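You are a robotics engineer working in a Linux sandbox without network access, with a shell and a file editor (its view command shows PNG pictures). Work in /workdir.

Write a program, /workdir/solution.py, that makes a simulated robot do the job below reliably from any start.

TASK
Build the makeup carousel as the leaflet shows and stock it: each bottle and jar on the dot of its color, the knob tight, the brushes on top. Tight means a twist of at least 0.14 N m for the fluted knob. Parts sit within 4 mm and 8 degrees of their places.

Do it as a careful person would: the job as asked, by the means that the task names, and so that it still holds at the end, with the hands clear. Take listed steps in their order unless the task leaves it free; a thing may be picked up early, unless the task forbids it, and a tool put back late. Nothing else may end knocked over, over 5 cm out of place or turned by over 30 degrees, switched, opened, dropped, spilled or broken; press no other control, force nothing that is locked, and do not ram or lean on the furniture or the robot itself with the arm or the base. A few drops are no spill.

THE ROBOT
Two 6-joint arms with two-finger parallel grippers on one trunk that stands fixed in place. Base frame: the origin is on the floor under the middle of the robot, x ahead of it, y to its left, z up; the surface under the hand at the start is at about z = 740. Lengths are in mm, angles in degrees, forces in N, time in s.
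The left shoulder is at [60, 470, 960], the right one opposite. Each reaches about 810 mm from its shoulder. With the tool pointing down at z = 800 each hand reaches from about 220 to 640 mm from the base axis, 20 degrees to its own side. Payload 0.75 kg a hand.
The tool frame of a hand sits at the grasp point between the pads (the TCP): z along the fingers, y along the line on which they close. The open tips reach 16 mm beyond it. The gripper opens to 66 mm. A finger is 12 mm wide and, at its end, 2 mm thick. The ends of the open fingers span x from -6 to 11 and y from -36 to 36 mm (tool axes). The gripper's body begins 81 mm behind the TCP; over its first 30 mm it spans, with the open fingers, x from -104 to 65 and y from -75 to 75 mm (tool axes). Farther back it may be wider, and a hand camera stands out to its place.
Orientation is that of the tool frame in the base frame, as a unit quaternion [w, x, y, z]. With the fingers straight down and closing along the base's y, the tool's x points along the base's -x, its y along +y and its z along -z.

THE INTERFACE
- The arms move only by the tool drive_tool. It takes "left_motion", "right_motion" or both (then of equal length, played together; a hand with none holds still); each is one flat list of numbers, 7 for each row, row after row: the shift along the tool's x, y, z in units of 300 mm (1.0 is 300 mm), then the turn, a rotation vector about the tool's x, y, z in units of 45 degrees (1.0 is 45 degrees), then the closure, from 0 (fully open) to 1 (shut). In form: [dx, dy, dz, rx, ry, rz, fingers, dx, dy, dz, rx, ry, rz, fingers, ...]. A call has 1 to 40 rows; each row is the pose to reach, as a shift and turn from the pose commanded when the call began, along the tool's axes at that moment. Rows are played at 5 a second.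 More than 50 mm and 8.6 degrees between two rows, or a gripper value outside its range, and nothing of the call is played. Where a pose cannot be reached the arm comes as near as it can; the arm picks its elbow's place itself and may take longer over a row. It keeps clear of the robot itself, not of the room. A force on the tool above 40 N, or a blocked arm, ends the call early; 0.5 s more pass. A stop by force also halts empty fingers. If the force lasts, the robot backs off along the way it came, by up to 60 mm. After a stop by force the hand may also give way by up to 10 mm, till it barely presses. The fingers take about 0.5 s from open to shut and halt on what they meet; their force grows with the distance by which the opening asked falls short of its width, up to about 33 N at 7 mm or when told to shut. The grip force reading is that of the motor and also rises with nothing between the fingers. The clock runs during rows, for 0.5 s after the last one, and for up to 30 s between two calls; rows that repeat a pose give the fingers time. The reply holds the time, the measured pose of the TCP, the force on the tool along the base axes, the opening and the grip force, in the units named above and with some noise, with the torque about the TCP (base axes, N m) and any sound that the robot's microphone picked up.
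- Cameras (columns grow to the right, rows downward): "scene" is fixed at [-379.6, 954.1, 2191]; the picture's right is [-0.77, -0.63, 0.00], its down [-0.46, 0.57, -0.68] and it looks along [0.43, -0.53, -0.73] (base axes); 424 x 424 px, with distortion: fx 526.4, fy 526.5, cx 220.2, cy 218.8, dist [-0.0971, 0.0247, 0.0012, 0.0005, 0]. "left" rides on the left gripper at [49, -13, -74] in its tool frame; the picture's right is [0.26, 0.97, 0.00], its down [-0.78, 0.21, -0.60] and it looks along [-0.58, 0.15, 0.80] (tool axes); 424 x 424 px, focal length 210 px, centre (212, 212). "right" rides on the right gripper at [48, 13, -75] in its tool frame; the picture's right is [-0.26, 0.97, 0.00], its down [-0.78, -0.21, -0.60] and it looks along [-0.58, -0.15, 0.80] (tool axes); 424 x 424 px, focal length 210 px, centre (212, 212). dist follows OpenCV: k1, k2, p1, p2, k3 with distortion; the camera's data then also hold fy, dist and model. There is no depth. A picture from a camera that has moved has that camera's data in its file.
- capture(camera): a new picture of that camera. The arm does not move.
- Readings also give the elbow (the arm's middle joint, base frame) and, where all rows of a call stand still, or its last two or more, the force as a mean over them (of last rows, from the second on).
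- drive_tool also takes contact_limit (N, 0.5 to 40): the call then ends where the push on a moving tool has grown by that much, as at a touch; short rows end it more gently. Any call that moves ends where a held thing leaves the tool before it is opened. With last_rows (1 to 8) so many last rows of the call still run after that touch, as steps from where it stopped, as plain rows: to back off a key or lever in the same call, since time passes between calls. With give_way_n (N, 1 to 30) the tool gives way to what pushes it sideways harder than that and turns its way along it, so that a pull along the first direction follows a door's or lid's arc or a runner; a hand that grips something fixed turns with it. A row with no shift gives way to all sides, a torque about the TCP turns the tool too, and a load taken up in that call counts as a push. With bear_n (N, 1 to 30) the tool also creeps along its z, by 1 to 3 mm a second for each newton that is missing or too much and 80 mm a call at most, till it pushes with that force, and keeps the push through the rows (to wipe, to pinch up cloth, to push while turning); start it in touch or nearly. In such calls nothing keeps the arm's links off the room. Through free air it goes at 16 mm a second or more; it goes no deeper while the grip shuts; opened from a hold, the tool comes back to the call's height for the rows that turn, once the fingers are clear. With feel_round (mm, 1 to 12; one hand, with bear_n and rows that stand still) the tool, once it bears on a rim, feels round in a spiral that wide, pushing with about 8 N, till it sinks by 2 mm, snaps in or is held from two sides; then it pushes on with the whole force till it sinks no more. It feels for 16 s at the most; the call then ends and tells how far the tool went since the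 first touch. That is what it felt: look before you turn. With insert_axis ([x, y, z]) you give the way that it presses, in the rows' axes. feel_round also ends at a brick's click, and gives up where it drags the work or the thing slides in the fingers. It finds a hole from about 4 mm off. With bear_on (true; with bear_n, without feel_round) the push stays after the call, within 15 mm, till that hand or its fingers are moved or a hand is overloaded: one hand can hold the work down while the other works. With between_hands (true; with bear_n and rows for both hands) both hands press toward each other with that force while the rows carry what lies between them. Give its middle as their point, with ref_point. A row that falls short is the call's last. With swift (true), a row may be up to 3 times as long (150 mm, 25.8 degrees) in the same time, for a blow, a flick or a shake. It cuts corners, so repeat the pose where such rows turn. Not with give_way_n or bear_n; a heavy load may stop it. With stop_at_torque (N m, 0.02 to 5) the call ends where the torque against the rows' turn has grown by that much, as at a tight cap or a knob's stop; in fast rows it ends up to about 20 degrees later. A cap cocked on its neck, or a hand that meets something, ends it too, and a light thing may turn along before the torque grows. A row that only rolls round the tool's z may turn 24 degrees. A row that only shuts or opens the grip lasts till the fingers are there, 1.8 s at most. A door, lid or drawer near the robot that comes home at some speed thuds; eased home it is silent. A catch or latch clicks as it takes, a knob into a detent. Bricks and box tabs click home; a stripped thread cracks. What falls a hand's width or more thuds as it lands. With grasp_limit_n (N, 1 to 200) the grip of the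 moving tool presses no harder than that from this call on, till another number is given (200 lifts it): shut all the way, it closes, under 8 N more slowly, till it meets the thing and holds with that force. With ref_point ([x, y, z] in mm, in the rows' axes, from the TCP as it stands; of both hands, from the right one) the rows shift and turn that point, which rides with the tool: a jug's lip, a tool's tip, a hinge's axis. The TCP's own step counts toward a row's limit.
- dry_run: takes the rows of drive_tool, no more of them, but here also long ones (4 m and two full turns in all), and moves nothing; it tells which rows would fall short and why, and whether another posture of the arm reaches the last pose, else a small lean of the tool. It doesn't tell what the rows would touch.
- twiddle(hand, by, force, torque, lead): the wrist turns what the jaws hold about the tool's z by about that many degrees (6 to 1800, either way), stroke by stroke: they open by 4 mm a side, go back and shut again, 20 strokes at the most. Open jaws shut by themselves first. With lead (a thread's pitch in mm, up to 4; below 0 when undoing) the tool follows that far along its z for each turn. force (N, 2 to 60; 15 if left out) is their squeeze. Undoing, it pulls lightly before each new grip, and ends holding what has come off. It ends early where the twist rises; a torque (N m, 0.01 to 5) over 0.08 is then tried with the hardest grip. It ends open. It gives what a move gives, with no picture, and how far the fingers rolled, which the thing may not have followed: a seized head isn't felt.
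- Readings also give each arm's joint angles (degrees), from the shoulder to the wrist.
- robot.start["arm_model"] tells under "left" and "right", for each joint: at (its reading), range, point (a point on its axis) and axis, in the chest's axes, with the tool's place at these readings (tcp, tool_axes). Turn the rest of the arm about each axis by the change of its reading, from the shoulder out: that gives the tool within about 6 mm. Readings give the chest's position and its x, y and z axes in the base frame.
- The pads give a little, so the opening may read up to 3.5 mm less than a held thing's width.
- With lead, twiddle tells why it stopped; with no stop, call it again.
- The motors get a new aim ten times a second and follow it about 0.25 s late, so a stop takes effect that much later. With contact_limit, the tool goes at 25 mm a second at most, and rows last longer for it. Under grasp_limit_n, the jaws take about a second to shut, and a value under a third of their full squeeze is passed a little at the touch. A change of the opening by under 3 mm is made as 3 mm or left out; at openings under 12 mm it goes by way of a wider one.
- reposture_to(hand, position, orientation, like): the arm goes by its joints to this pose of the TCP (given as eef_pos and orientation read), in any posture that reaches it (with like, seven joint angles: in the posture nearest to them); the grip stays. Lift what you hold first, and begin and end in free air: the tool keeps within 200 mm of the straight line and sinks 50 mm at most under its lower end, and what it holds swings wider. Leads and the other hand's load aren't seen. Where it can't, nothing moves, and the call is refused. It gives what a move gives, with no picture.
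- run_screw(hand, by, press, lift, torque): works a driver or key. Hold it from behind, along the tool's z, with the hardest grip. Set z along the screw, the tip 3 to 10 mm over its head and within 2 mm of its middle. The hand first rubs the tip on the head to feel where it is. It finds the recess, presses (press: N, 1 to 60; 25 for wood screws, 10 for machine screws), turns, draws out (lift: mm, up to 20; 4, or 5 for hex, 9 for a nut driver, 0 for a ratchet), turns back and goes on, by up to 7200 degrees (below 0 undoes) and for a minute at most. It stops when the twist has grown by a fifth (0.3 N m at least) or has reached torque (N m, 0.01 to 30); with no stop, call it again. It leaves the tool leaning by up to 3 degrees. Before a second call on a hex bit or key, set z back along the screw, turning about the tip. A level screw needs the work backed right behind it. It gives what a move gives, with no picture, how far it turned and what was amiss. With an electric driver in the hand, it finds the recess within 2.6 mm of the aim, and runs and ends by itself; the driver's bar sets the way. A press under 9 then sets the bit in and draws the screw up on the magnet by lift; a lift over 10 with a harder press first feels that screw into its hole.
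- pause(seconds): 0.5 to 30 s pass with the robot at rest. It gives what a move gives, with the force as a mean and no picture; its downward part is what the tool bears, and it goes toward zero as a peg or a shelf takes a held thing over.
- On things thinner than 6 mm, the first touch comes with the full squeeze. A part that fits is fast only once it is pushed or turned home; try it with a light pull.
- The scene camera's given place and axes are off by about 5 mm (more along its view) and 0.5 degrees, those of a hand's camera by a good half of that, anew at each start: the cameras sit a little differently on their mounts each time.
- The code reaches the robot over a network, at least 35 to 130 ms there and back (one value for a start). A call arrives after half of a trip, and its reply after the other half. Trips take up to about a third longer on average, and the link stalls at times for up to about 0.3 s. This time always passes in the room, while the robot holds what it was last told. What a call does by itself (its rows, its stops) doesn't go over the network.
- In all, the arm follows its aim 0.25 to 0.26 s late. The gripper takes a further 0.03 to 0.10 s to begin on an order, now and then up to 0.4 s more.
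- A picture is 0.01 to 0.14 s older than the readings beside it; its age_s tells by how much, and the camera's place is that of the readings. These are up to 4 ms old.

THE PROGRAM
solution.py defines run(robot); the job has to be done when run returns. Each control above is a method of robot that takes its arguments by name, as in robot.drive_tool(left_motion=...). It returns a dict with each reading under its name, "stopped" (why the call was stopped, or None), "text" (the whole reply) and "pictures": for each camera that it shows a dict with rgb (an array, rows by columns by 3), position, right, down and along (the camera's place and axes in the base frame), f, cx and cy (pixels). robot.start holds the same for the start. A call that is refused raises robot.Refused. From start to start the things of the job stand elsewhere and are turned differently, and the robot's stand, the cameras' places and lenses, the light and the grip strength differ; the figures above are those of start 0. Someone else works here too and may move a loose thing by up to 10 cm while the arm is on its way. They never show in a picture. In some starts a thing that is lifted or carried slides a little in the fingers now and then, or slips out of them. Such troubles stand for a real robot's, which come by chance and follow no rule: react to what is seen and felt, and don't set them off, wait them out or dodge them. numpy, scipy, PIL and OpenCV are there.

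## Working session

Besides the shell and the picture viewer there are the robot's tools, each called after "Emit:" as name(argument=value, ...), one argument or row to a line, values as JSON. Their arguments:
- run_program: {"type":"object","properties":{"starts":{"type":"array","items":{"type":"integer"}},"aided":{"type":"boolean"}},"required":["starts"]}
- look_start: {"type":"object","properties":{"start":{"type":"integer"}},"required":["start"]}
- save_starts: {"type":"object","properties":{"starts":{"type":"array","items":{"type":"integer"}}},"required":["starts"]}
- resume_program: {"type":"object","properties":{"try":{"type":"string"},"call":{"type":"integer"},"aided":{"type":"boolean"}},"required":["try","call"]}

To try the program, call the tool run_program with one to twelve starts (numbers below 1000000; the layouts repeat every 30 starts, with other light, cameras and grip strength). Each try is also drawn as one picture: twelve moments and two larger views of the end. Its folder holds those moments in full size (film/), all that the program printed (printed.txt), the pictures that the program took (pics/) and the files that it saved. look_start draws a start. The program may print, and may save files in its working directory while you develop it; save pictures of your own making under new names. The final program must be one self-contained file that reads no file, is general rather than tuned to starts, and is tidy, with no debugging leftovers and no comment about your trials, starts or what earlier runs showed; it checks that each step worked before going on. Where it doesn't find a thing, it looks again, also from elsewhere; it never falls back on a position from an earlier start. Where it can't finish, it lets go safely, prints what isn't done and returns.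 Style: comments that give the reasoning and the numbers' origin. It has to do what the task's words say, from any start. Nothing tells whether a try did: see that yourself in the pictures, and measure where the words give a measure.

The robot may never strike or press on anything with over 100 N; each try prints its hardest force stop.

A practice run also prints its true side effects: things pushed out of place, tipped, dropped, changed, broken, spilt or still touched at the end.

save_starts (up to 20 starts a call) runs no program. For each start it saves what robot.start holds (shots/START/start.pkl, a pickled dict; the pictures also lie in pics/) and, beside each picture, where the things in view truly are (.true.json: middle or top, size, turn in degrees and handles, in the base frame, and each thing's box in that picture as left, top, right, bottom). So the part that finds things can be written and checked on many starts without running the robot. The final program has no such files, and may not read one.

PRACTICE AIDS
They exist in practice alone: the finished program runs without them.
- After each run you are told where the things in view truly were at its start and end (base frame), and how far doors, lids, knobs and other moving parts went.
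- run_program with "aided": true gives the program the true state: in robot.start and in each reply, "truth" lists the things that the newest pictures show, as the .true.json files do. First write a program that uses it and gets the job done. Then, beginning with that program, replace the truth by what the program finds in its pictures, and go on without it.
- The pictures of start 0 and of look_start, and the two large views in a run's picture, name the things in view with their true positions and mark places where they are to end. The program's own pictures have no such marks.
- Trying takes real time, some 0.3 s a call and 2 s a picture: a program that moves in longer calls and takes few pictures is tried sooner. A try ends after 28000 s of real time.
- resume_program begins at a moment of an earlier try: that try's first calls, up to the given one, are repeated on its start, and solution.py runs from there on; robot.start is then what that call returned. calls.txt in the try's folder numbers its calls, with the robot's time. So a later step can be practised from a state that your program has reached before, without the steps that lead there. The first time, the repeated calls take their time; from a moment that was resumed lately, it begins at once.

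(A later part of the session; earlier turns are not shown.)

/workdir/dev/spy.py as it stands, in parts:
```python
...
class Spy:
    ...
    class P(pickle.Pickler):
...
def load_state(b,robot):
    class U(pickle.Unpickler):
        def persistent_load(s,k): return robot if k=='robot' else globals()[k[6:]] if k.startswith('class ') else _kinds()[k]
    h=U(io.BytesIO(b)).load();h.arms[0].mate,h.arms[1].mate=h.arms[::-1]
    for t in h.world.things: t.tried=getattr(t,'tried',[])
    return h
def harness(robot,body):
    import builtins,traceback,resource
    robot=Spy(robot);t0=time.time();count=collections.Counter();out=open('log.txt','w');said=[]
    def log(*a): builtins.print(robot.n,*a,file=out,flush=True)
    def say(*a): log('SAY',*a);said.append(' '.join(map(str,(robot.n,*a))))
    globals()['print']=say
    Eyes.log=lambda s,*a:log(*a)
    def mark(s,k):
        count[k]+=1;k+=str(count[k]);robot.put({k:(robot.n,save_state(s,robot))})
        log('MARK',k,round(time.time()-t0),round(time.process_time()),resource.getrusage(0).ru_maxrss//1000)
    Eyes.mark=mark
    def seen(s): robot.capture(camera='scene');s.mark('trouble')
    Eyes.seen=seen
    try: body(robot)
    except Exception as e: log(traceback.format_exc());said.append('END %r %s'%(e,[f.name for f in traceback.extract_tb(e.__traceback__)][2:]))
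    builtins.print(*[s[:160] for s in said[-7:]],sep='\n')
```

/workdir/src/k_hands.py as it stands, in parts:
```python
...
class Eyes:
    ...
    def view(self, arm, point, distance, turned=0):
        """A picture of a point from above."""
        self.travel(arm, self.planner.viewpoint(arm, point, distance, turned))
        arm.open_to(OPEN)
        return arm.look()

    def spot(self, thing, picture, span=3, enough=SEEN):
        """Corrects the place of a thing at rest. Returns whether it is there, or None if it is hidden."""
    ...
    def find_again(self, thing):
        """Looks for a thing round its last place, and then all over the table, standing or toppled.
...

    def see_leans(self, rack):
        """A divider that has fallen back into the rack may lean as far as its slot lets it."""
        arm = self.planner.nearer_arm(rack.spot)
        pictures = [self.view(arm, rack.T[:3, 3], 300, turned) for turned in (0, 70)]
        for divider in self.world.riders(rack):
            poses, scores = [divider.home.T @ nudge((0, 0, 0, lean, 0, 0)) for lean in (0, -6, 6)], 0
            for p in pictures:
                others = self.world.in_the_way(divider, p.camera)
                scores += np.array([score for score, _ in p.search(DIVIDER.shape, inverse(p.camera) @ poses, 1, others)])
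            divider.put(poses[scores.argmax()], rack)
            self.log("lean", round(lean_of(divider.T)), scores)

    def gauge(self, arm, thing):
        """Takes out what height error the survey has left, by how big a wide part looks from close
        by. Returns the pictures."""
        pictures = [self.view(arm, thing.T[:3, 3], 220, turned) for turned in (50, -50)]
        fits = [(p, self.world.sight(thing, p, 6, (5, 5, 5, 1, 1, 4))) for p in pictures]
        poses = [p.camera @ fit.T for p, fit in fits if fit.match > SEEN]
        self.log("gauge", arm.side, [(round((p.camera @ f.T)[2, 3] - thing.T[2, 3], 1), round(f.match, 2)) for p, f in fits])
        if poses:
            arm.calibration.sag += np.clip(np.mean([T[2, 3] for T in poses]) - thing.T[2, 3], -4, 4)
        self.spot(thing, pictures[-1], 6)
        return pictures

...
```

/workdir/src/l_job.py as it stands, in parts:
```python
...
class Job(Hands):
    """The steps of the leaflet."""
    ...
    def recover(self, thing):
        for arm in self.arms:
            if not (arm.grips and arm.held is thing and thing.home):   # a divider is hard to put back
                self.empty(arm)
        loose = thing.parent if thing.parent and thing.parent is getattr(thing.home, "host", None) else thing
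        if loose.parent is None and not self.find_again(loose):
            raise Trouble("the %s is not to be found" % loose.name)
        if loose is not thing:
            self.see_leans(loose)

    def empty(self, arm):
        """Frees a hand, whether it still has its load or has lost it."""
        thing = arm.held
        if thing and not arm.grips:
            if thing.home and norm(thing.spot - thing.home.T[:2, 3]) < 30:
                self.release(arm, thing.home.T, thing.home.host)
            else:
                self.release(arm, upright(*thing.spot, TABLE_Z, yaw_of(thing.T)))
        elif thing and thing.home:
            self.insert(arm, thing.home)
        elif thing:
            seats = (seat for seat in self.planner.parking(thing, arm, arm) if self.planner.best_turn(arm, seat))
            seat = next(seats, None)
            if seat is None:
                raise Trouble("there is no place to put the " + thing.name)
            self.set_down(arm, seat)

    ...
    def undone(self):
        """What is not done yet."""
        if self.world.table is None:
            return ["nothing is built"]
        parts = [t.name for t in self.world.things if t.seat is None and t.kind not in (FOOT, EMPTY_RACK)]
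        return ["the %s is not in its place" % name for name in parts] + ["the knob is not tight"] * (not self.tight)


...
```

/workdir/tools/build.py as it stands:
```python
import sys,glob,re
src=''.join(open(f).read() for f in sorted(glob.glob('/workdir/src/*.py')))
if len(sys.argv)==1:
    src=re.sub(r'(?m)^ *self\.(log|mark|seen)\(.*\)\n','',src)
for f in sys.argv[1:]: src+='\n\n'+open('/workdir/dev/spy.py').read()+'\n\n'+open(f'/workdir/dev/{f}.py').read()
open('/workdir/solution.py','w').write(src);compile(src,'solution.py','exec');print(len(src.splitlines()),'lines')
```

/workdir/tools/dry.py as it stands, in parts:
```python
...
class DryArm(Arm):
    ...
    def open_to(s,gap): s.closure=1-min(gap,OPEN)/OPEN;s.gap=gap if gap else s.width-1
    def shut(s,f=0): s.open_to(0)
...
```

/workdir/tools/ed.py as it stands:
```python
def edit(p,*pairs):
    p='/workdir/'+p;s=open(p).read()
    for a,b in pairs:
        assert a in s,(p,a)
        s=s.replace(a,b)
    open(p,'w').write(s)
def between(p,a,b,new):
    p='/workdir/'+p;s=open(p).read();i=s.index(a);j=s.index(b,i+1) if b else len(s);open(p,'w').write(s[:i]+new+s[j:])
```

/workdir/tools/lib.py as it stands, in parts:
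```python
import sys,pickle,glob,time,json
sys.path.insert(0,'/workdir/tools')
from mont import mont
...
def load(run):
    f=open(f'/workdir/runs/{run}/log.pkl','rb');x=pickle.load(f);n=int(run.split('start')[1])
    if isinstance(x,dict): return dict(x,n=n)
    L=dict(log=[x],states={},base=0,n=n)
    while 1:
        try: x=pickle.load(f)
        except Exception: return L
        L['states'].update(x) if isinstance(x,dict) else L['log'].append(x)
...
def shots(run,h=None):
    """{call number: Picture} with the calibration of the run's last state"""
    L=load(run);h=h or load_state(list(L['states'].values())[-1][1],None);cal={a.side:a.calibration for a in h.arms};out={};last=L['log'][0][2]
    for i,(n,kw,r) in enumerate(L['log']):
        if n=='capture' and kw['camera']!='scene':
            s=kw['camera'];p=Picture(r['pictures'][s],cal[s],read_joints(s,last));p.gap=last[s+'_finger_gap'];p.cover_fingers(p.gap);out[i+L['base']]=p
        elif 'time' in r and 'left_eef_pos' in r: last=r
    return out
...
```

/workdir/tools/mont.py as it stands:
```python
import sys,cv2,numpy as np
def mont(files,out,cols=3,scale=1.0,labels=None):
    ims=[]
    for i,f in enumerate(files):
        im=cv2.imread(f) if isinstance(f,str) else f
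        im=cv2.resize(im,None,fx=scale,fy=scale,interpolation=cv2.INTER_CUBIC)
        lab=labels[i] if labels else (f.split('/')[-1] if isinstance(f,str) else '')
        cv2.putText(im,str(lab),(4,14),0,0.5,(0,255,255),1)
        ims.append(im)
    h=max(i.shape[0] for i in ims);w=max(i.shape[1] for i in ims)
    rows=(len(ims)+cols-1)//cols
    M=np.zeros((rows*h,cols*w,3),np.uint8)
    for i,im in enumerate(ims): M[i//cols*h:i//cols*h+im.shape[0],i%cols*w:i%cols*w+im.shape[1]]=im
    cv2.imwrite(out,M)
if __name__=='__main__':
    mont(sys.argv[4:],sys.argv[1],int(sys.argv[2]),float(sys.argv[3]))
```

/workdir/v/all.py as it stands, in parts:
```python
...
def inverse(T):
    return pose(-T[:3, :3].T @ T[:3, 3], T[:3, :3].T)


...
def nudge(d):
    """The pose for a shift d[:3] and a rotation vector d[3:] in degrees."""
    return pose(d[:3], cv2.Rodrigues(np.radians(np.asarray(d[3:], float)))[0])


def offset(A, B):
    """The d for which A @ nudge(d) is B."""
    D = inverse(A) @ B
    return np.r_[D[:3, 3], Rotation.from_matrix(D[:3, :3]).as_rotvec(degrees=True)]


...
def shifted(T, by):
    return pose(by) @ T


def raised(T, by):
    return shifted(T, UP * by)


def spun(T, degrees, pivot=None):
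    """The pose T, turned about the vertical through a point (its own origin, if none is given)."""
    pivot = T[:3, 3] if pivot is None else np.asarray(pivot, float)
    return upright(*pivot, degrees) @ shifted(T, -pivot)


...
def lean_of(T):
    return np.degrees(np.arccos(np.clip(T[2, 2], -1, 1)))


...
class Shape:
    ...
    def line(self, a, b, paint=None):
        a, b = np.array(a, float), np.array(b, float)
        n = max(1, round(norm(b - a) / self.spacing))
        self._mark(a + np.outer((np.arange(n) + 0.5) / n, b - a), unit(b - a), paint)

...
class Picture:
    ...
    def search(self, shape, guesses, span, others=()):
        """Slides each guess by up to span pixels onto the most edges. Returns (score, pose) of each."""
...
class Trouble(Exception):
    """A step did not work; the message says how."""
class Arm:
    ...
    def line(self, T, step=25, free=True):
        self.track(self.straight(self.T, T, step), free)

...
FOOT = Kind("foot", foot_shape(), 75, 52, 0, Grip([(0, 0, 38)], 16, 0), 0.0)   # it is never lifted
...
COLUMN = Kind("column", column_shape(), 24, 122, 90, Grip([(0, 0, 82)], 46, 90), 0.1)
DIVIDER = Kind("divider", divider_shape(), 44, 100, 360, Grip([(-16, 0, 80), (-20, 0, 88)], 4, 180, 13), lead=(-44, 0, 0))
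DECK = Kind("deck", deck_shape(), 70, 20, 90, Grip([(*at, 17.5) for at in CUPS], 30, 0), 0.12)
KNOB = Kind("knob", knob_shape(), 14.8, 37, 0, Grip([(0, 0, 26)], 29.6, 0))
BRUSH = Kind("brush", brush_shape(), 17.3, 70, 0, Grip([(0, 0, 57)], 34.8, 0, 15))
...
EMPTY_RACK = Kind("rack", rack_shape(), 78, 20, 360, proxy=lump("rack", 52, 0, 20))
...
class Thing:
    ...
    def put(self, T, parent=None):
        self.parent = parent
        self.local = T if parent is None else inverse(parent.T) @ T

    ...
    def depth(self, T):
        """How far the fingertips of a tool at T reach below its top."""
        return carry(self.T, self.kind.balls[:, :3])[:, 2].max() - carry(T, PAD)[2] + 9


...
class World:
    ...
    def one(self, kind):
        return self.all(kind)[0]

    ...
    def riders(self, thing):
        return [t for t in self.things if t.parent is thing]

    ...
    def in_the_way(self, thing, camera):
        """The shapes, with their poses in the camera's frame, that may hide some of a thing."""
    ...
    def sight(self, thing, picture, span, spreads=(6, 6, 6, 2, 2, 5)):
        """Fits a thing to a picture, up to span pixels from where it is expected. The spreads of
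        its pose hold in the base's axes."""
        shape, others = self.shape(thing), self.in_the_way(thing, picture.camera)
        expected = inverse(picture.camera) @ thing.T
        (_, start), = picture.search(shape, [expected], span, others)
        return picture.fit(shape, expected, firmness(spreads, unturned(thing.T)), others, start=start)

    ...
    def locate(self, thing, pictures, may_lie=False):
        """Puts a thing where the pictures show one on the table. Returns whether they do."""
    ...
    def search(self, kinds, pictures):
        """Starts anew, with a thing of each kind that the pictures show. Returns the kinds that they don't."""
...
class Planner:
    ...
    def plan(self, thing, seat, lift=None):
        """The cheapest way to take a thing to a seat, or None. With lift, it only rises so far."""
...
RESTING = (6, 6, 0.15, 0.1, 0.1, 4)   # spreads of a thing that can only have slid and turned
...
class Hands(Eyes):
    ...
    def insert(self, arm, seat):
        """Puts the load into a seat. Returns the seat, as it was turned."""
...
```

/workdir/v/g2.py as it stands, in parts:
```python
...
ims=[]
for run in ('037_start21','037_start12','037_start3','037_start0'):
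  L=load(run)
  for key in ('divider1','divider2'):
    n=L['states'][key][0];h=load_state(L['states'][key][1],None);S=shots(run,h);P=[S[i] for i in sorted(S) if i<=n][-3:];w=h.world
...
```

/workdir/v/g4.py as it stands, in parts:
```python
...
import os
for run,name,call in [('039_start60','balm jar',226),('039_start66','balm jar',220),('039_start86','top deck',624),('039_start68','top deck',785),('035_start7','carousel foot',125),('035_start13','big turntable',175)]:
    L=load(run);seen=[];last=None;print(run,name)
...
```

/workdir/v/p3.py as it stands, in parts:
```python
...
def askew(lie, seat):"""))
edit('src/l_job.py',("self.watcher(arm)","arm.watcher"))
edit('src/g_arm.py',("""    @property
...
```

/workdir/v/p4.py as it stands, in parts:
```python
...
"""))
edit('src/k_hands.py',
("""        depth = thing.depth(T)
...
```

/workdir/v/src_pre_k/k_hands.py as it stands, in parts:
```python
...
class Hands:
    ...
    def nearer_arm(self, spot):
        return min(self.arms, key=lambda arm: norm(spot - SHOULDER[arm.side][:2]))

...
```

```bash
cd /workdir && cat > v/g5.py <<'EOF'
import sys;sys.path.insert(0,'/workdir/tools')
from lib import *
for run in ('037_start12','037_start3','037_start0'):
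    L=load(run);key='divider1'
    n=L['states'][key][0];h=load_state(L['states'][key][1],None);S=shots(run,h);P=[S[i] for i in sorted(S) if i<=n][-3:];w=h.world
    rack=w.one(EMPTY_RACK);T=rack.T;rack.put(spun(shifted(T,(-60,50,0)),20));t0=time.time()
    print(w.locate(rack,P[:2],True),offset(T,rack.T),round(w.sight(rack,P[0],6,RESTING).match,2),round(time.time()-t0))
# partly emptied rack, from the two looks before a pick
for run,key in (('039_start60','divider2'),('039_start70','divider3'),('039_start80','divider1')):
    L=load(run);n=L['states'][key][0];h=load_state(L['states'][key][1],None);S=shots(run,h);P=[S[i] for i in sorted(S) if i>n][:2];w=h.world
    rack=w.one(EMPTY_RACK);T=rack.T;rack.put(spun(shifted(T,(-60,50,0)),20));t0=time.time()
    print(w.locate(rack,P[:2],True),offset(T,rack.T),round(w.sight(rack,P[0],6,RESTING).match,2),round(time.time()-t0))
EOF
python3 v/g5.py
```

```text
True [  0.11   0.15   0.     0.     0.   179.9 ] 0.89 5
True [-0.26 -0.01  0.    0.    0.    0.03] 0.9 6
True [   0.25    0.4     0.     -0.     -0.   -179.78] 0.85 3
True [-0.83  1.32  0.    0.    0.    0.08] 0.9 7
True [ 0.69 27.81  0.    0.    0.   -0.1 ] 0.56 6
False [-51.25  58.93   0.     0.     0.    20.  ] 0.18 4
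```

```bash
cd /workdir && python3 - <<'EOF'
import sys;sys.path.insert(0,'tools')
from ed import *
between('src/k_hands.py','    def see_leans(','    def gauge(','''    def see_rack(self, rack):
        """Looks how the dividers stand: one that has fallen back may lean as far as its slot lets it.
        Returns whether the rack is still in its place."""
        arm = self.planner.nearer_arm(rack.spot)
        pictures = [self.view(arm, rack.T[:3, 3], 300, turned) for turned in (0, 70)]
        if not any(self.spot(rack, p, 6) for p in pictures):
            return False
        for divider in self.world.riders(rack):
            poses, scores = [divider.home.T @ nudge((0, 0, 0, lean, 0, 0)) for lean in (0, -6, 6)], 0
            for p in pictures:
                others = self.world.in_the_way(divider, p.camera)
                scores += np.array([s for s, _ in p.search(DIVIDER.shape, inverse(p.camera) @ poses, 1, others)])
            divider.put(poses[scores.argmax()], rack)
            self.log("lean", round(lean_of(divider.T)), scores)
        return True

''')
between('src/l_job.py','        loose = thing.parent if','    def empty(','''        if thing.home and thing.parent is thing.home.host:
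            found = self.see_rack(thing.parent) or self.find_again(thing.parent)
        else:
            found = thing.parent is not None or self.find_again(thing)
        if not found:
            raise Trouble("the %s is not to be found" % thing.name)

''')
EOF
cat > dev/slip.py <<'EOF'
def run(robot):
    def body(robot):
        rs=np.random.RandomState(int(abs(np.asarray(robot.start['pictures']['scene']['rgb']).sum()))%10**6);done=set()
        class Slippy(Job):
            def pick(s,thing,plan):
                Job.pick(s,thing,plan);arm=plan.arm
                p={BRUSH:.2,DIVIDER:.25,KNOB:.4,COLUMN:.4,DECK:.3,FOOT:0}.get(thing.kind,.12)
                if thing not in done and rs.rand()<p:
                    done.add(thing);h=rs.uniform(10,40) if rs.rand()<.65 else rs.uniform(40,110)
                    s.log('TEST drop',thing.name,round(h),round(180-lean_of(plan.grasp)))
                    T=arm.T;arm.line(raised(T,h),20);arm.open_to(arm.gap+7);held,arm.held=arm.held,None
                    try: arm.line(raised(T,h+25),20)
                    finally: arm.held=held;arm.shut()
        Slippy.__qualname__='Slippy';globals()['Slippy']=Slippy
        job=Slippy(robot)
        for phase in (job.build,job.leave):
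            try: phase()
            except Trouble as trouble: print("Giving up: %s."%trouble)
        print("Not done: "+"; ".join(job.undone()) if job.undone() else "The carousel is built and stocked.")
    harness(robot,body)
EOF
sed -i 's/said\[-7:\]/said[-3:]/; s/s\[:160\]/s[:110]/' dev/spy.py
sed -i "s/def persistent_load(s,k): return robot if k=='robot' else/def persistent_load(s,k): return robot if k=='robot' else Job if k=='class Slippy' else/" dev/spy.py
python3 tools/build.py slip; cd tools; python3 dry.py 8 | cut -c1-300; rm -rf ../runs/03[1-4]*/log.pkl; du -sh ../runs
```

```text
2645 lines
8 [597, 530] >per:r0 >lac:r1 >lac:l0 >rin:r0 >kno:r0 rin:r1 tur:l1 jar:r1 jar:r1 lac:r0 lac:l1 per:r0 fou:r0 fou:r0 col:l0 div:r3 [280 0.80] div:r3 [280 0.80] div:r2 [283 0.79] div:r1 [283 0.79] dec:r0 kno:r0 bru:l1 bru:l0 bru:l0 bru:l0 3411 27  
7.5G	../runs
```

```bash
cd /workdir && python3 - <<'EOF'
import sys;sys.path.insert(0,'tools')
from ed import *
edit('dev/slip.py',("T=arm.T;arm.line","T=arm.T;depth=thing.depth(T);arm.line"),("raised(T,h+25)","raised(T,max(h+20,depth+12))"))
EOF
python3 tools/build.py slip
```

```text
2645 lines
```

Emit:
run_program(
  starts=[88,89,61,64,69,72,75,77,84,98],
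  aided=true,
)

```text
start 88: the program ran to its end; ended at 1411 s after 793 calls; force stops 0; side effects: none; picture: runs/040_start88/film.png
truly, at the start (base frame, mm): carousel foot middle [527.0, 46.0, 766.0], turned -93.0 degrees; glide ring middle [341.0, 24.0, 746.0], turned -70.0 degrees; big turntable middle [513.0, 398.0, 759.0], turned -33.0 degrees; nail lacquer middle [299.0, -474.0, 777.0], turned 58.0 degrees; nail lacquer middle [419.0, -138.0, 777.0], turned -141.0 degrees; balm jar middle [313.0, -84.0, 760.0], turned -69.0 degrees; balm jar middle [522.0, -494.0, 760.0], turned -174.0 degrees; foundation bottle middle [511.0, -163.0, 781.0], turned 4.0 degrees; foundation bottle middle [406.0, -72.0, 781.0], turned -125.0 degrees; perfume bottle middle [308.0, -331.0, 779.0], turned 135.0 degrees; grooved column middle [310.0, 207.0, 801.0], turned 115.0 degrees; divider middle [543.0, -322.0, 794.0], turned 4.0 degrees; divider middle [545.0, -350.0, 794.0], turned -176.0 degrees; divider middle [546.0, -378.0, 794.0], turned 4.0 degrees; divider middle [548.0, -406.0, 794.0], turned -176.0 degrees; top deck middle [680.0, -145.0, 750.0], turned 122.0 degrees
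truly, at the end (base frame, mm): big turntable middle [347.0, -36.0, 785.0], turned -116.0 degrees; nail lacquer middle [266.0, -37.0, 808.0], turned 1.0 degrees; nail lacquer middle [283.0, -85.0, 808.0], turned 123.0 degrees; balm jar middle [347.0, -117.0, 791.0], turned 82.0 degrees; balm jar middle [396.0, -100.0, 791.0], turned -37.0 degrees; foundation bottle middle [427.0, -35.0, 812.0], turned 65.0 degrees; foundation bottle middle [412.0, 13.0, 812.0], turned -27.0 degrees; perfume bottle middle [320.0, 37.0, 810.0], turned 64.0 degrees; grooved column middle [347.0, -36.0, 832.0], turned 64.0 degrees; divider middle [543.0, -322.0, 794.0], turned 3.0 degrees; divider middle [293.0, -9.0, 821.0], turned 154.0 degrees; divider middle [546.0, -378.0, 794.0], turned 3.0 degrees; divider middle [321.0, -90.0, 821.0], turned -116.0 degrees; top deck middle [680.0, -145.0, 750.0], turned 122.0 degrees; kabuki brush middle [536.0, 225.0, 775.0], turned -100.0 degrees; kabuki brush middle [428.0, 195.0, 775.0], turned 157.0 degrees
792 Try 7 with the divider: the divider is not to be found.
793 Giving up: the divider would not go into its place.
793 Not done: the deck is not in its place; the brush is not in its place; the brush is not in its place; the

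start 89: the program ran to its end; ended at 1903 s after 1059 calls; force stops 0; side effects: none; picture: runs/040_start89/film.png
truly, at the start (base frame, mm): carousel foot middle [446.0, -60.0, 766.0], turned -90.0 degrees; glide ring middle [275.0, -149.0, 746.0], turned -99.0 degrees; big turntable middle [466.0, 354.0, 759.0], turned 161.0 degrees; nail lacquer middle [408.0, 59.0, 777.0], turned 172.0 degrees; nail lacquer middle [325.0, -293.0, 777.0], turned -127.0 degrees; balm jar middle [601.0, -49.0, 760.0], turned -44.0 degrees; balm jar middle [393.0, -572.0, 760.0], turned -15.0 degrees; foundation bottle middle [457.0, -534.0, 781.0], turned 163.0 degrees; foundation bottle middle [353.0, -188.0, 781.0], turned -61.0 degrees; perfume bottle middle [386.0, -483.0, 779.0], turned -89.0 degrees; grooved column middle [323.0, 36.0, 801.0], turned -106.0 degrees; divider middle [602.0, -380.0, 794.0], turned 0.0 degrees; divider middle [603.0, -408.0, 794.0], turned -180.0 degrees; divider middle [603.0, -436.0, 794.0], turned 0.0 degrees; divider middle [603.0, -464.0, 794.0], turned -180.0 degrees; top deck middle [488.0, -238.0, 750.0], turned -88.0 degrees
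truly, at the end (base frame, mm): big turntable middle [353.0, -39.0, 785.0], turned -108.0 degrees; nail lacquer middle [273.0, -50.0, 808.0], turned 122.0 degrees; nail lacquer middle [296.0, -96.0, 808.0], turned 131.0 degrees; balm jar middle [364.0, -119.0, 791.0], turned -92.0 degrees; balm jar middle [410.0, -95.0, 791.0], turned 53.0 degrees; foundation bottle middle [433.0, -27.0, 812.0], turned 162.0 degrees; perfume bottle middle [317.0, 31.0, 810.0], turned -107.0 degrees; divider middle [412.0, -58.0, 821.0], turned -18.0 degrees; divider middle [333.0, -97.0, 821.0], turned -108.0 degrees; divider middle [372.0, 19.0, 821.0], turned 72.0 degrees; divider middle [295.0, -19.0, 821.0], turned 162.0 degrees; top deck middle [353.0, -38.0, 883.0], turned -19.0 degrees; kabuki brush middle [309.0, -60.0, 914.0], turned -140.0 degrees; kabuki brush middle [332.0, 5.0, 914.0], turned 9.0 degrees; kabuki brush middle [397.0, -18.0, 914.0], turned 97.0 degrees; kabuki brush middle [374.0, -82.0, 914.0], turned -119.0 degrees
410 Try 1 with the column: the column slipped out of the fingers.
441 Try 2 with the column: there was no way to move the column.
1059 The carousel is built and stocked.

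start 61: the program ran to its end; ended at 1015 s after 442 calls; force stops 0; side effects: none; picture: runs/040_start61/film.png
truly, at the start (base frame, mm): carousel foot middle [383.0, 127.0, 766.0], turned -95.0 degrees; glide ring middle [528.0, 137.0, 746.0], turned 106.0 degrees; big turntable middle [410.0, 494.0, 759.0], turned 88.0 degrees; nail lacquer middle [311.0, -6.0, 777.0], turned 97.0 degrees; nail lacquer middle [276.0, -254.0, 777.0], turned -105.0 degrees; balm jar middle [237.0, 240.0, 760.0], turned -63.0 degrees; balm jar middle [304.0, -84.0, 760.0], turned -146.0 degrees; foundation bottle middle [212.0, -78.0, 781.0], turned 70.0 degrees; foundation bottle middle [205.0, -319.0, 781.0], turned -30.0 degrees; perfume bottle middle [325.0, -192.0, 779.0], turned 133.0 degrees; grooved column middle [509.0, 251.0, 801.0], turned 171.0 degrees; divider middle [460.0, -234.0, 794.0], turned -25.0 degrees; divider middle [449.0, -259.0, 794.0], turned 155.0 degrees; divider middle [437.0, -285.0, 794.0], turned -25.0 degrees; divider middle [425.0, -310.0, 794.0], turned 155.0 degrees; top deck middle [563.0, -79.0, 750.0], turned 139.0 degrees
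truly, at the end (base frame, mm): big turntable middle [360.0, -22.0, 785.0], turned 158.0 degrees; nail lacquer middle [376.0, 297.0, 777.0], turned 124.0 degrees; nail lacquer middle [276.0, -254.0, 777.0], turned -105.0 degrees; balm jar middle [242.0, 234.0, 760.0], turned -63.0 degrees; balm jar middle [300.0, -75.0, 791.0], turned 67.0 degrees; foundation bottle middle [317.0, -389.0, 781.0], turned -91.0 degrees; foundation bottle middle [205.0, -319.0, 781.0], turned -30.0 degrees; perfume bottle middle [420.0, -450.0, 779.0], turned -1.0 degrees; grooved column middle [509.0, 251.0, 801.0], turned 171.0 degrees; divider middle [460.0, -234.0, 794.0], turned -25.0 degrees; divider middle [449.0, -259.0, 794.0], turned 155.0 degrees; divider middle [437.0, -285.0, 794.0], turned -25.0 degrees; divider middle [425.0, -310.0, 794.0], turned 155.0 degrees; top deck middle [563.0, -79.0, 750.0], turned 139.0 degrees; kabuki brush middle [277.0, 336.0, 775.0], turned -52.0 degrees; kabuki brush middle [254.0, 181.0, 775.0], turned 16.0 degrees
439 Try 7 with the teal jar: there was no way to move the teal jar.
440 Giving up: the teal jar would not go into its place.
442 Not done: the deck is not in its place; the perfume is not in its place; the purple lacquer is not in its

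start 64: the program ran to its end; ended at 1463 s after 782 calls; force stops 0; side effects: none; picture: runs/040_start64/film.png
truly, at the start (base frame, mm): carousel foot middle [497.0, -5.0, 766.0], turned -97.0 degrees; glide ring middle [313.0, -165.0, 746.0], turned 72.0 degrees; big turntable middle [513.0, 223.0, 759.0], turned 96.0 degrees; nail lacquer middle [420.0, -165.0, 777.0], turned -10.0 degrees; nail lacquer middle [413.0, -414.0, 777.0], turned -49.0 degrees; balm jar middle [323.0, 79.0, 760.0], turned 25.0 degrees; balm jar middle [310.0, -345.0, 760.0], turned -120.0 degrees; foundation bottle middle [289.0, -481.0, 781.0], turned -112.0 degrees; foundation bottle middle [533.0, -133.0, 781.0], turned -96.0 degrees; perfume bottle middle [444.0, -296.0, 779.0], turned -148.0 degrees; grooved column middle [322.0, 181.0, 801.0], turned -135.0 degrees; divider middle [628.0, -381.0, 794.0], turned 16.0 degrees; divider middle [635.0, -408.0, 794.0], turned -164.0 degrees; divider middle [643.0, -435.0, 794.0], turned 16.0 degrees; divider middle [650.0, -462.0, 794.0], turned -164.0 degrees; top deck middle [659.0, -221.0, 750.0], turned -66.0 degrees
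truly, at the end (base frame, mm): big turntable middle [345.0, -28.0, 785.0], turned 157.0 degrees; nail lacquer middle [341.0, 53.0, 808.0], turned -53.0 degrees; nail lacquer middle [294.0, 34.0, 808.0], turned -86.0 degrees; balm jar middle [265.0, -33.0, 791.0], turned -38.0 degrees; balm jar middle [284.0, -80.0, 791.0], turned 47.0 degrees; foundation bottle middle [352.0, -109.0, 812.0], turned -24.0 degrees; foundation bottle middle [398.0, -89.0, 812.0], turned -115.0 degrees; perfume bottle middle [417.0, 3.0, 810.0], turned 158.0 degrees; grooved column middle [345.0, -28.0, 832.0], turned 157.0 degrees; divider middle [321.0, -84.0, 821.0], turned -113.0 degrees; divider middle [369.0, 28.0, 821.0], turned 67.0 degrees; divider middle [290.0, -4.0, 821.0], turned 157.0 degrees; top deck middle [345.0, -27.0, 883.0], turned -22.0 degrees; kabuki brush middle [437.0, 391.0, 775.0], turned 69.0 degrees; kabuki brush middle [320.0, 258.0, 775.0], turned 71.0 degrees; kabuki brush middle [349.0, 499.0, 775.0], turned 20.0 degrees
779 Try 7 with the knob: the knob does not sit right.
780 Giving up: the knob would not go into its place.
782 Not done: the brush is not in its place; the brush is not in its place; the brush is not in its place; the

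start 69: the program ran to its end; ended at 954 s after 558 calls; force stops 0; side effects: none; picture: runs/040_start69/film.png
truly, at the start (base frame, mm): carousel foot middle [425.0, 112.0, 766.0], turned -109.0 degrees; glide ring middle [313.0, -64.0, 746.0], turned 25.0 degrees; big turntable middle [473.0, 438.0, 759.0], turned 86.0 degrees; nail lacquer middle [370.0, -200.0, 777.0], turned 45.0 degrees; nail lacquer middle [266.0, -310.0, 777.0], turned 173.0 degrees; balm jar middle [425.0, -51.0, 760.0], turned -34.0 degrees; balm jar middle [514.0, -346.0, 760.0], turned 147.0 degrees; foundation bottle middle [398.0, -416.0, 781.0], turned -126.0 degrees; foundation bottle middle [575.0, 185.0, 781.0], turned -2.0 degrees; perfume bottle middle [253.0, -222.0, 779.0], turned 151.0 degrees; grooved column middle [304.0, 268.0, 801.0], turned -59.0 degrees; divider middle [491.0, -203.0, 794.0], turned 0.0 degrees; divider middle [491.0, -231.0, 794.0], turned 180.0 degrees; divider middle [491.0, -259.0, 794.0], turned 0.0 degrees; divider middle [491.0, -287.0, 794.0], turned 180.0 degrees; top deck middle [636.0, -35.0, 750.0], turned -4.0 degrees
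truly, at the end (base frame, mm): big turntable middle [347.0, -26.0, 785.0], turned -21.0 degrees; nail lacquer middle [356.0, -107.0, 808.0], turned 14.0 degrees; nail lacquer middle [401.0, -86.0, 808.0], turned 163.0 degrees; balm jar middle [428.0, -18.0, 791.0], turned -10.0 degrees; balm jar middle [407.0, 29.0, 791.0], turned 140.0 degrees; foundation bottle middle [339.0, 55.0, 812.0], turned -19.0 degrees; foundation bottle middle [292.0, 33.0, 812.0], turned -111.0 degrees; perfume bottle middle [277.0, -59.0, 810.0], turned 160.0 degrees; grooved column middle [347.0, -26.0, 832.0], turned -111.0 degrees; divider middle [491.0, -203.0, 794.0], turned 0.0 degrees; divider middle [325.0, -83.0, 821.0], turned -111.0 degrees; divider middle [491.0, -258.0, 794.0], turned 0.0 degrees; divider middle [291.0, -5.0, 821.0], turned 159.0 degrees; top deck middle [636.0, -35.0, 750.0], turned -4.0 degrees; kabuki brush middle [437.0, 255.0, 775.0], turned 116.0 degrees; kabuki brush middle [253.0, 401.0, 775.0], turned -145.0 degrees
548 Try 1 with the divider: the divider slipped out of the fingers.
END AttributeError("'NoneType' object has no attribute 'kind'") ['build', 'fit_all', 'persist', 'fit', 'prepar

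start 72: the program ran to its end; ended at 2582 s after 1205 calls; force stops 0; side effects: car divider is still touched; picture: runs/040_start72/film.png
truly, at the start (base frame, mm): carousel foot middle [418.0, 81.0, 766.0], turned -77.0 degrees; glide ring middle [241.0, -57.0, 746.0], turned 91.0 degrees; big turntable middle [473.0, 314.0, 759.0], turned -91.0 degrees; nail lacquer middle [335.0, -270.0, 777.0], turned -92.0 degrees; nail lacquer middle [379.0, -110.0, 777.0], turned 126.0 degrees; balm jar middle [340.0, -200.0, 760.0], turned -35.0 degrees; balm jar middle [344.0, -403.0, 760.0], turned -79.0 degrees; foundation bottle middle [460.0, -389.0, 781.0], turned 40.0 degrees; foundation bottle middle [463.0, -65.0, 781.0], turned -151.0 degrees; perfume bottle middle [406.0, -487.0, 779.0], turned -91.0 degrees; grooved column middle [272.0, 49.0, 801.0], turned -74.0 degrees; divider middle [578.0, -319.0, 794.0], turned 28.0 degrees; divider middle [591.0, -344.0, 794.0], turned -152.0 degrees; divider middle [604.0, -368.0, 794.0], turned 28.0 degrees; divider middle [617.0, -393.0, 794.0], turned -152.0 degrees; top deck middle [603.0, -155.0, 750.0], turned 166.0 degrees
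truly, at the end (base frame, mm): big turntable middle [318.0, -14.0, 785.0], turned 164.0 degrees; nail lacquer middle [302.0, 65.0, 808.0], turned -110.0 degrees; nail lacquer middle [259.0, 41.0, 808.0], turned 23.0 degrees; balm jar middle [238.0, -29.0, 791.0], turned 174.0 degrees; balm jar middle [263.0, -73.0, 791.0], turned -70.0 degrees; foundation bottle middle [333.0, -94.0, 812.0], turned 165.0 degrees; foundation bottle middle [377.0, -69.0, 812.0], turned -17.0 degrees; perfume bottle middle [386.0, 25.0, 810.0], turned -16.0 degrees; grooved column middle [318.0, -14.0, 832.0], turned -106.0 degrees; divider middle [578.0, -319.0, 794.0], turned 28.0 degrees; divider middle [303.0, -74.0, 918.0], turned -106.0 degrees; divider middle [604.0, -368.0, 794.0], turned 28.0 degrees; divider middle [617.0, -393.0, 794.0], turned -152.0 degrees; top deck middle [377.0, -381.0, 750.0], turned -76.0 degrees; kabuki brush middle [311.0, 231.0, 775.0], turned -130.0 degrees; kabuki brush middle [244.0, 198.0, 775.0], turned -83.0 degrees
1201 Try 7 with the divider: the divider cannot be set down the way it lies in the fingers.
1202 Giving up: the divider would not go into its place.
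END AttributeError("'NoneType' object has no attribute 'kind'") ['leave', 'lower', 'realign', 'grooved']

start 75: the program ran to its end; ended at 1404 s after 739 calls; force stops 0; side effects: car knob is still touched; picture: runs/040_start75/film.png
truly, at the start (base frame, mm): carousel foot middle [498.0, 78.0, 766.0], turned -93.0 degrees; glide ring middle [565.0, -169.0, 746.0], turned 25.0 degrees; big turntable middle [448.0, 323.0, 759.0], turned -72.0 degrees; nail lacquer middle [290.0, -178.0, 777.0], turned -43.0 degrees; nail lacquer middle [415.0, -428.0, 777.0], turned -47.0 degrees; balm jar middle [415.0, -494.0, 760.0], turned -20.0 degrees; balm jar middle [330.0, -331.0, 760.0], turned 26.0 degrees; foundation bottle middle [328.0, -402.0, 781.0], turned 44.0 degrees; foundation bottle middle [395.0, -350.0, 781.0], turned 36.0 degrees; perfume bottle middle [316.0, 90.0, 779.0], turned 156.0 degrees; grooved column middle [275.0, 164.0, 801.0], turned -67.0 degrees; divider middle [608.0, -299.0, 794.0], turned -18.0 degrees; divider middle [600.0, -326.0, 794.0], turned 162.0 degrees; divider middle [591.0, -352.0, 794.0], turned -18.0 degrees; divider middle [583.0, -379.0, 794.0], turned 162.0 degrees; top deck middle [431.0, -159.0, 750.0], turned 96.0 degrees
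truly, at the end (base frame, mm): big turntable middle [306.0, 8.0, 785.0], turned -110.0 degrees; nail lacquer middle [225.0, -1.0, 808.0], turned -142.0 degrees; nail lacquer middle [247.0, -47.0, 808.0], turned -103.0 degrees; balm jar middle [315.0, -73.0, 791.0], turned 96.0 degrees; balm jar middle [361.0, -50.0, 791.0], turned -109.0 degrees; foundation bottle middle [386.0, 18.0, 812.0], turned -18.0 degrees; foundation bottle middle [364.0, 65.0, 812.0], turned 159.0 degrees; perfume bottle middle [271.0, 78.0, 810.0], turned 70.0 degrees; grooved column middle [306.0, 8.0, 832.0], turned 161.0 degrees; divider middle [608.0, -299.0, 794.0], turned -18.0 degrees; divider middle [600.0, -326.0, 794.0], turned 162.0 degrees; divider middle [591.0, -352.0, 794.0], turned -18.0 degrees; divider middle [582.0, -379.0, 794.0], turned 162.0 degrees; top deck middle [431.0, -159.0, 750.0], turned 96.0 degrees; kabuki brush middle [256.0, 260.0, 775.0], turned -102.0 degrees; kabuki brush middle [233.0, 332.0, 775.0], turned -93.0 degrees
671 Try 1 with the column: the column slipped out of the fingers.
728 Try 1 with the divider: the divider slipped out of the fingers.
END AttributeError("'NoneType' object has no attribute 'kind'") ['build', 'fit_all', 'persist', 'fit', 'pick',

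start 77: the program ran to its end; ended at 3237 s after 1613 calls; force stops 0; side effects: none; picture: runs/040_start77/film.png
truly, at the start (base frame, mm): carousel foot middle [396.0, 140.0, 766.0], turned -90.0 degrees; glide ring middle [218.0, 62.0, 746.0], turned -37.0 degrees; big turntable middle [404.0, 535.0, 759.0], turned -92.0 degrees; nail lacquer middle [290.0, -18.0, 777.0], turned -6.0 degrees; nail lacquer middle [463.0, -379.0, 777.0], turned -112.0 degrees; balm jar middle [226.0, -202.0, 760.0], turned 91.0 degrees; balm jar middle [203.0, -333.0, 760.0], turned -45.0 degrees; foundation bottle middle [260.0, -106.0, 781.0], turned -138.0 degrees; foundation bottle middle [297.0, 253.0, 781.0], turned 155.0 degrees; perfume bottle middle [364.0, -366.0, 779.0], turned -112.0 degrees; grooved column middle [205.0, 214.0, 801.0], turned 87.0 degrees; divider middle [448.0, -201.0, 794.0], turned 4.0 degrees; divider middle [450.0, -229.0, 794.0], turned -176.0 degrees; divider middle [452.0, -257.0, 794.0], turned 4.0 degrees; divider middle [454.0, -285.0, 794.0], turned -176.0 degrees; top deck middle [483.0, -57.0, 750.0], turned 131.0 degrees
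truly, at the end (base frame, mm): carousel foot middle [396.0, 140.0, 766.0], turned -90.0 degrees; glide ring middle [509.0, 315.0, 746.0], turned 66.0 degrees; big turntable middle [404.0, 535.0, 759.0], turned -92.0 degrees; nail lacquer middle [231.0, -14.0, 755.0], turned -94.0 degrees; nail lacquer middle [463.0, -379.0, 777.0], turned -112.0 degrees; balm jar middle [341.0, -488.0, 760.0], turned 173.0 degrees; balm jar middle [445.0, -537.0, 760.0], turned -21.0 degrees; foundation bottle middle [258.0, -207.0, 754.0], turned -133.0 degrees; foundation bottle middle [586.0, 628.0, 781.0], turned 106.0 degrees; perfume bottle middle [326.0, -371.0, 779.0], turned -180.0 degrees; grooved column middle [310.0, 172.0, 774.0], turned 89.0 degrees; divider middle [448.0, -201.0, 794.0], turned 4.0 degrees; divider middle [450.0, -229.0, 794.0], turned -176.0 degrees; divider middle [452.0, -257.0, 794.0], turned 4.0 degrees; divider middle [454.0, -285.0, 794.0], turned -176.0 degrees; top deck middle [598.0, -460.0, 750.0], turned 90.0 degrees
1610 Try 7 with the foot: the red lacquer would not go into its place.
1611 Giving up: the foot would not go into its place.
1612 Not done: the turntable is not in its place; the deck is not in its place; the perfume is not in its plac

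start 84: the program ran to its end; ended at 1173 s after 644 calls; force stops 0; side effects: none; picture: runs/040_start84/film.png
truly, at the start (base frame, mm): carousel foot middle [396.0, 90.0, 766.0], turned -90.0 degrees; glide ring middle [256.0, -40.0, 746.0], turned -106.0 degrees; big turntable middle [423.0, 337.0, 759.0], turned 104.0 degrees; nail lacquer middle [277.0, -268.0, 777.0], turned 43.0 degrees; nail lacquer middle [570.0, -351.0, 777.0], turned 75.0 degrees; balm jar middle [251.0, 70.0, 760.0], turned 26.0 degrees; balm jar middle [253.0, -168.0, 760.0], turned 4.0 degrees; foundation bottle middle [279.0, -378.0, 781.0], turned 162.0 degrees; foundation bottle middle [507.0, 42.0, 781.0], turned 158.0 degrees; perfume bottle middle [223.0, -396.0, 779.0], turned 104.0 degrees; grooved column middle [236.0, 230.0, 801.0], turned -110.0 degrees; divider middle [437.0, -256.0, 794.0], turned 1.0 degrees; divider middle [438.0, -284.0, 794.0], turned -179.0 degrees; divider middle [438.0, -312.0, 794.0], turned 1.0 degrees; divider middle [439.0, -340.0, 794.0], turned -179.0 degrees; top deck middle [441.0, -135.0, 750.0], turned -75.0 degrees
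truly, at the end (base frame, mm): big turntable middle [377.0, -45.0, 785.0], turned 157.0 degrees; nail lacquer middle [372.0, 36.0, 808.0], turned -35.0 degrees; nail lacquer middle [325.0, 17.0, 808.0], turned 100.0 degrees; balm jar middle [296.0, -50.0, 791.0], turned 33.0 degrees; balm jar middle [316.0, -98.0, 791.0], turned -157.0 degrees; foundation bottle middle [383.0, -127.0, 812.0], turned -113.0 degrees; foundation bottle middle [430.0, -107.0, 812.0], turned 156.0 degrees; perfume bottle middle [449.0, -14.0, 810.0], turned -22.0 degrees; grooved column middle [377.0, -45.0, 832.0], turned -23.0 degrees; divider middle [437.0, -256.0, 794.0], turned 1.0 degrees; divider middle [438.0, -284.0, 794.0], turned -179.0 degrees; divider middle [438.0, -312.0, 794.0], turned 1.0 degrees; divider middle [322.0, -21.0, 821.0], turned 158.0 degrees; top deck middle [519.0, -501.0, 750.0], turned -90.0 degrees; kabuki brush middle [232.0, 305.0, 775.0], turned -79.0 degrees; kabuki brush middle [247.0, 168.0, 775.0], turned -82.0 degrees
604 Try 1 with the divider: the divider slipped out of the fingers.
633 Try 2 with the divider: there was no way to move the divider.
END AttributeError("'NoneType' object has no attribute 'kind'") ['build', 'fit_all', 'persist', 'fit', 'prepar

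start 98: the program ran to its end; ended at 1526 s after 774 calls; force stops 0; side effects: none; picture: runs/040_start98/film.png
truly, at the start (base frame, mm): carousel foot middle [607.0, 108.0, 766.0], turned 81.0 degrees; glide ring middle [368.0, -97.0, 746.0], turned 149.0 degrees; big turntable middle [581.0, 393.0, 759.0], turned -97.0 degrees; nail lacquer middle [448.0, 5.0, 777.0], turned -80.0 degrees; nail lacquer middle [550.0, -39.0, 777.0], turned -48.0 degrees; balm jar middle [494.0, -407.0, 760.0], turned 72.0 degrees; balm jar middle [345.0, -257.0, 760.0], turned -110.0 degrees; foundation bottle middle [481.0, -174.0, 781.0], turned -111.0 degrees; foundation bottle middle [474.0, -272.0, 781.0], turned -130.0 degrees; perfume bottle middle [401.0, -187.0, 779.0], turned -10.0 degrees; grooved column middle [376.0, 153.0, 801.0], turned 164.0 degrees; divider middle [636.0, -326.0, 794.0], turned 4.0 degrees; divider middle [638.0, -354.0, 794.0], turned -176.0 degrees; divider middle [640.0, -382.0, 794.0], turned 4.0 degrees; divider middle [642.0, -410.0, 794.0], turned -176.0 degrees; top deck middle [670.0, -194.0, 750.0], turned -103.0 degrees
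truly, at the end (base frame, mm): big turntable middle [366.0, -40.0, 785.0], turned -14.0 degrees; nail lacquer middle [384.0, -120.0, 808.0], turned 80.0 degrees; nail lacquer middle [428.0, -94.0, 808.0], turned -65.0 degrees; balm jar middle [445.0, -22.0, 791.0], turned 93.0 degrees; balm jar middle [419.0, 22.0, 791.0], turned -171.0 degrees; foundation bottle middle [358.0, -571.0, 781.0], turned -123.0 degrees; foundation bottle middle [474.0, -272.0, 781.0], turned -130.0 degrees; perfume bottle middle [301.0, -81.0, 810.0], turned 166.0 degrees; grooved column middle [376.0, 153.0, 801.0], turned 164.0 degrees; divider middle [636.0, -326.0, 794.0], turned 4.0 degrees; divider middle [638.0, -354.0, 794.0], turned -176.0 degrees; divider middle [640.0, -382.0, 794.0], turned 4.0 degrees; divider middle [642.0, -410.0, 794.0], turned -176.0 degrees; top deck middle [670.0, -194.0, 750.0], turned -103.0 degrees; kabuki brush middle [384.0, 426.0, 775.0], turned 176.0 degrees; kabuki brush middle [365.0, 298.0, 775.0], turned -43.0 degrees
773 Try 7 with the tan foundation: the tan foundation is not to be found.
774 Giving up: the tan foundation would not go into its place.
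774 Not done: the deck is not in its place; the tan foundation is not in its place; the brown foundation is no
```

```bash
cd /workdir; for s in 88 89 61 64 69 72 75 77 84 98; do echo "=== $s"; grep -E "TEST|SAY" runs/040_start$s/log.txt | sed -E 's/SAY Try ([0-9]) with the/T\1/' | cut -c1-100 | awk '{k=$0; sub(/^[0-9]+ T[0-9] /,"",k); if (k!=p) print; p=k}' | head -22; done
```

```text
=== 88
72 T1 teal jar: the teal jar is not where it was.
356 TEST drop perfume 33 10
362 T1 perfume: the perfume slipped out of the fingers.
619 TEST drop divider 37 10
625 T1 divider: the divider slipped out of the fingers.
651 T2 divider: there was no way to move the divider.
792 T7 divider: the divider is not to be found.
793 SAY Giving up: the divider would not go into its place.
793 SAY Not done: the deck is not in its place; the brush is not in its place; the brush is not in i
=== 89
404 TEST drop column 13 20
410 T1 column: the column slipped out of the fingers.
441 T2 column: there was no way to move the column.
1059 SAY The carousel is built and stocked.
=== 61
143 TEST drop glide ring 17 10
149 T1 glide ring: the glide ring slipped out of the fingers.
276 TEST drop teal jar 29 0
283 T1 teal jar: the teal jar slipped out of the fingers.
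314 T2 teal jar: there was no way to move the teal jar.
440 SAY Giving up: the teal jar would not go into its place.
442 SAY Not done: the deck is not in its place; the perfume is not in its place; the purple lacquer 
=== 64
610 TEST drop knob 49 0
617 T1 knob: the knob slipped out of the fingers.
630 T2 knob: the knob is not where it was.
656 T4 knob: the fingers missed the knob.
663 T5 knob: the knob is not where it was.
679 T6 knob: the knob cannot be set down the way it lies in the fingers.
779 T7 knob: the knob does not sit right.
780 SAY Giving up: the knob would not go into its place.
782 SAY Not done: the brush is not in its place; the brush is not in its place; the brush is not in 
=== 69
542 TEST drop divider 13 10
548 T1 divider: the divider slipped out of the fingers.
=== 72
98 TEST drop column 40 0
105 T1 column: the column slipped out of the fingers.
137 T2 column: there was no way to move the column.
181 TEST drop turntable 31 0
187 T1 turntable: the turntable slipped out of the fingers.
210 T4 column: there was no way to move the column.
288 T1 foot: the column would not go into its place.
367 T1 turntable: the turntable does not lie in the fingers as it should.
480 T4 turntable: the left hand has come down on something.
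747 TEST drop brown foundation 65 10
753 T1 brown foundation: the brown foundation slipped out of the fingers.
783 T2 brown foundation: there was no way to move the brown foundation.
868 T1 column: there was no way to move the column.
884 TEST drop brush 36 0
889 T1 brush: the brush slipped out of the fingers.
913 T2 column: there was no way to move the column.
978 TEST drop brush 35 0
983 T1 brush: the brush slipped out of the fingers.
1004 T5 column: there was no way to move the column.
1195 T1 divider: the right arm cannot reach there.
1196 T2 divider: the divider cannot be set down the way it lies in the fingers.
1202 SAY Giving up: the divider would not go into its place.
=== 75
80 TEST drop knob 37 10
88 T1 knob: the knob slipped out of the fingers.
105 T2 knob: the knob is not where it was.
145 T6 knob: the fingers missed the knob.
165 T1 foot: the knob would not go into its place.
201 T1 glide ring: the glide ring cannot be set down the way it lies in the fingers.
204 T2 glide ring: the glide ring slipped out of the fingers.
223 T3 glide ring: the glide ring cannot be set down the way it lies in the fingers.
323 T1 yellow jar: the yellow jar slipped out of the fingers.
445 TEST drop perfume 57 0
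451 T1 perfume: the perfume slipped out of the fingers.
515 T2 perfume: the perfume is not where it was.
624 T1 brown foundation: the brown foundation slipped out of the fingers.
665 TEST drop column 37 0
671 T1 column: the column slipped out of the fingers.
722 TEST drop divider 16 20
728 T1 divider: the divider slipped out of the fingers.
=== 77
82 TEST drop red lacquer 40 0
88 T1 red lacquer: the red lacquer slipped out of the fingers.
115 T2 red lacquer: there was no way to move the red lacquer.
174 T3 red lacquer: the red lacquer is not to be found.
208 T4 red lacquer: there was no way to move the red lacquer.
284 TEST drop column 67 0
289 T1 column: the column slipped out of the fingers.
314 T2 column: there was no way to move the column.
327 TEST drop brush 22 0
332 T1 brush: the brush slipped out of the fingers.
359 T3 column: there was no way to move the column.
436 T7 red lacquer: the column would not go into its place.
437 T1 foot: the red lacquer would not go into its place.
464 T1 red lacquer: there was no way to move the red lacquer.
600 T2 foot: the red lacquer would not go into its place.
625 T1 red lacquer: there was no way to move the red lacquer.
646 T2 red lacquer: the right arm was stopped.
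688 T4 red lacquer: there was no way to move the red lacquer.
729 TEST drop tan foundation 40 0
734 T1 tan foundation: the tan foundation slipped out of the fingers.
760 T2 tan foundation: there was no way to move the tan foundation.
862 T6 red lacquer: the tan foundation would not go into its place.
=== 84
59 TEST drop deck 15 0
65 T1 deck: the deck slipped out of the fingers.
358 TEST drop purple lacquer 72 10
364 T1 purple lacquer: the purple lacquer slipped out of the fingers.
598 TEST drop divider 29 20
604 T1 divider: the divider slipped out of the fingers.
633 T2 divider: there was no way to move the divider.
=== 98
119 TEST drop glide ring 109 0
125 T1 glide ring: the glide ring slipped out of the fingers.
135 T2 glide ring: the glide ring is not where it was.
170 TEST drop knob 60 10
177 T1 knob: the knob slipped out of the fingers.
189 T2 knob: the knob is not where it was.
475 T1 tan foundation: the tan foundation is not where it was.
531 T2 tan foundation: the tan foundation is not to be found.
551 T3 tan foundation: the fingers missed the tan foundation.
608 T4 tan foundation: the tan foundation is not to be found.
774 SAY Giving up: the tan foundation would not go into its place.
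774 SAY Not done: the deck is not in its place; the tan foundation is not in its place; the brown fo
```

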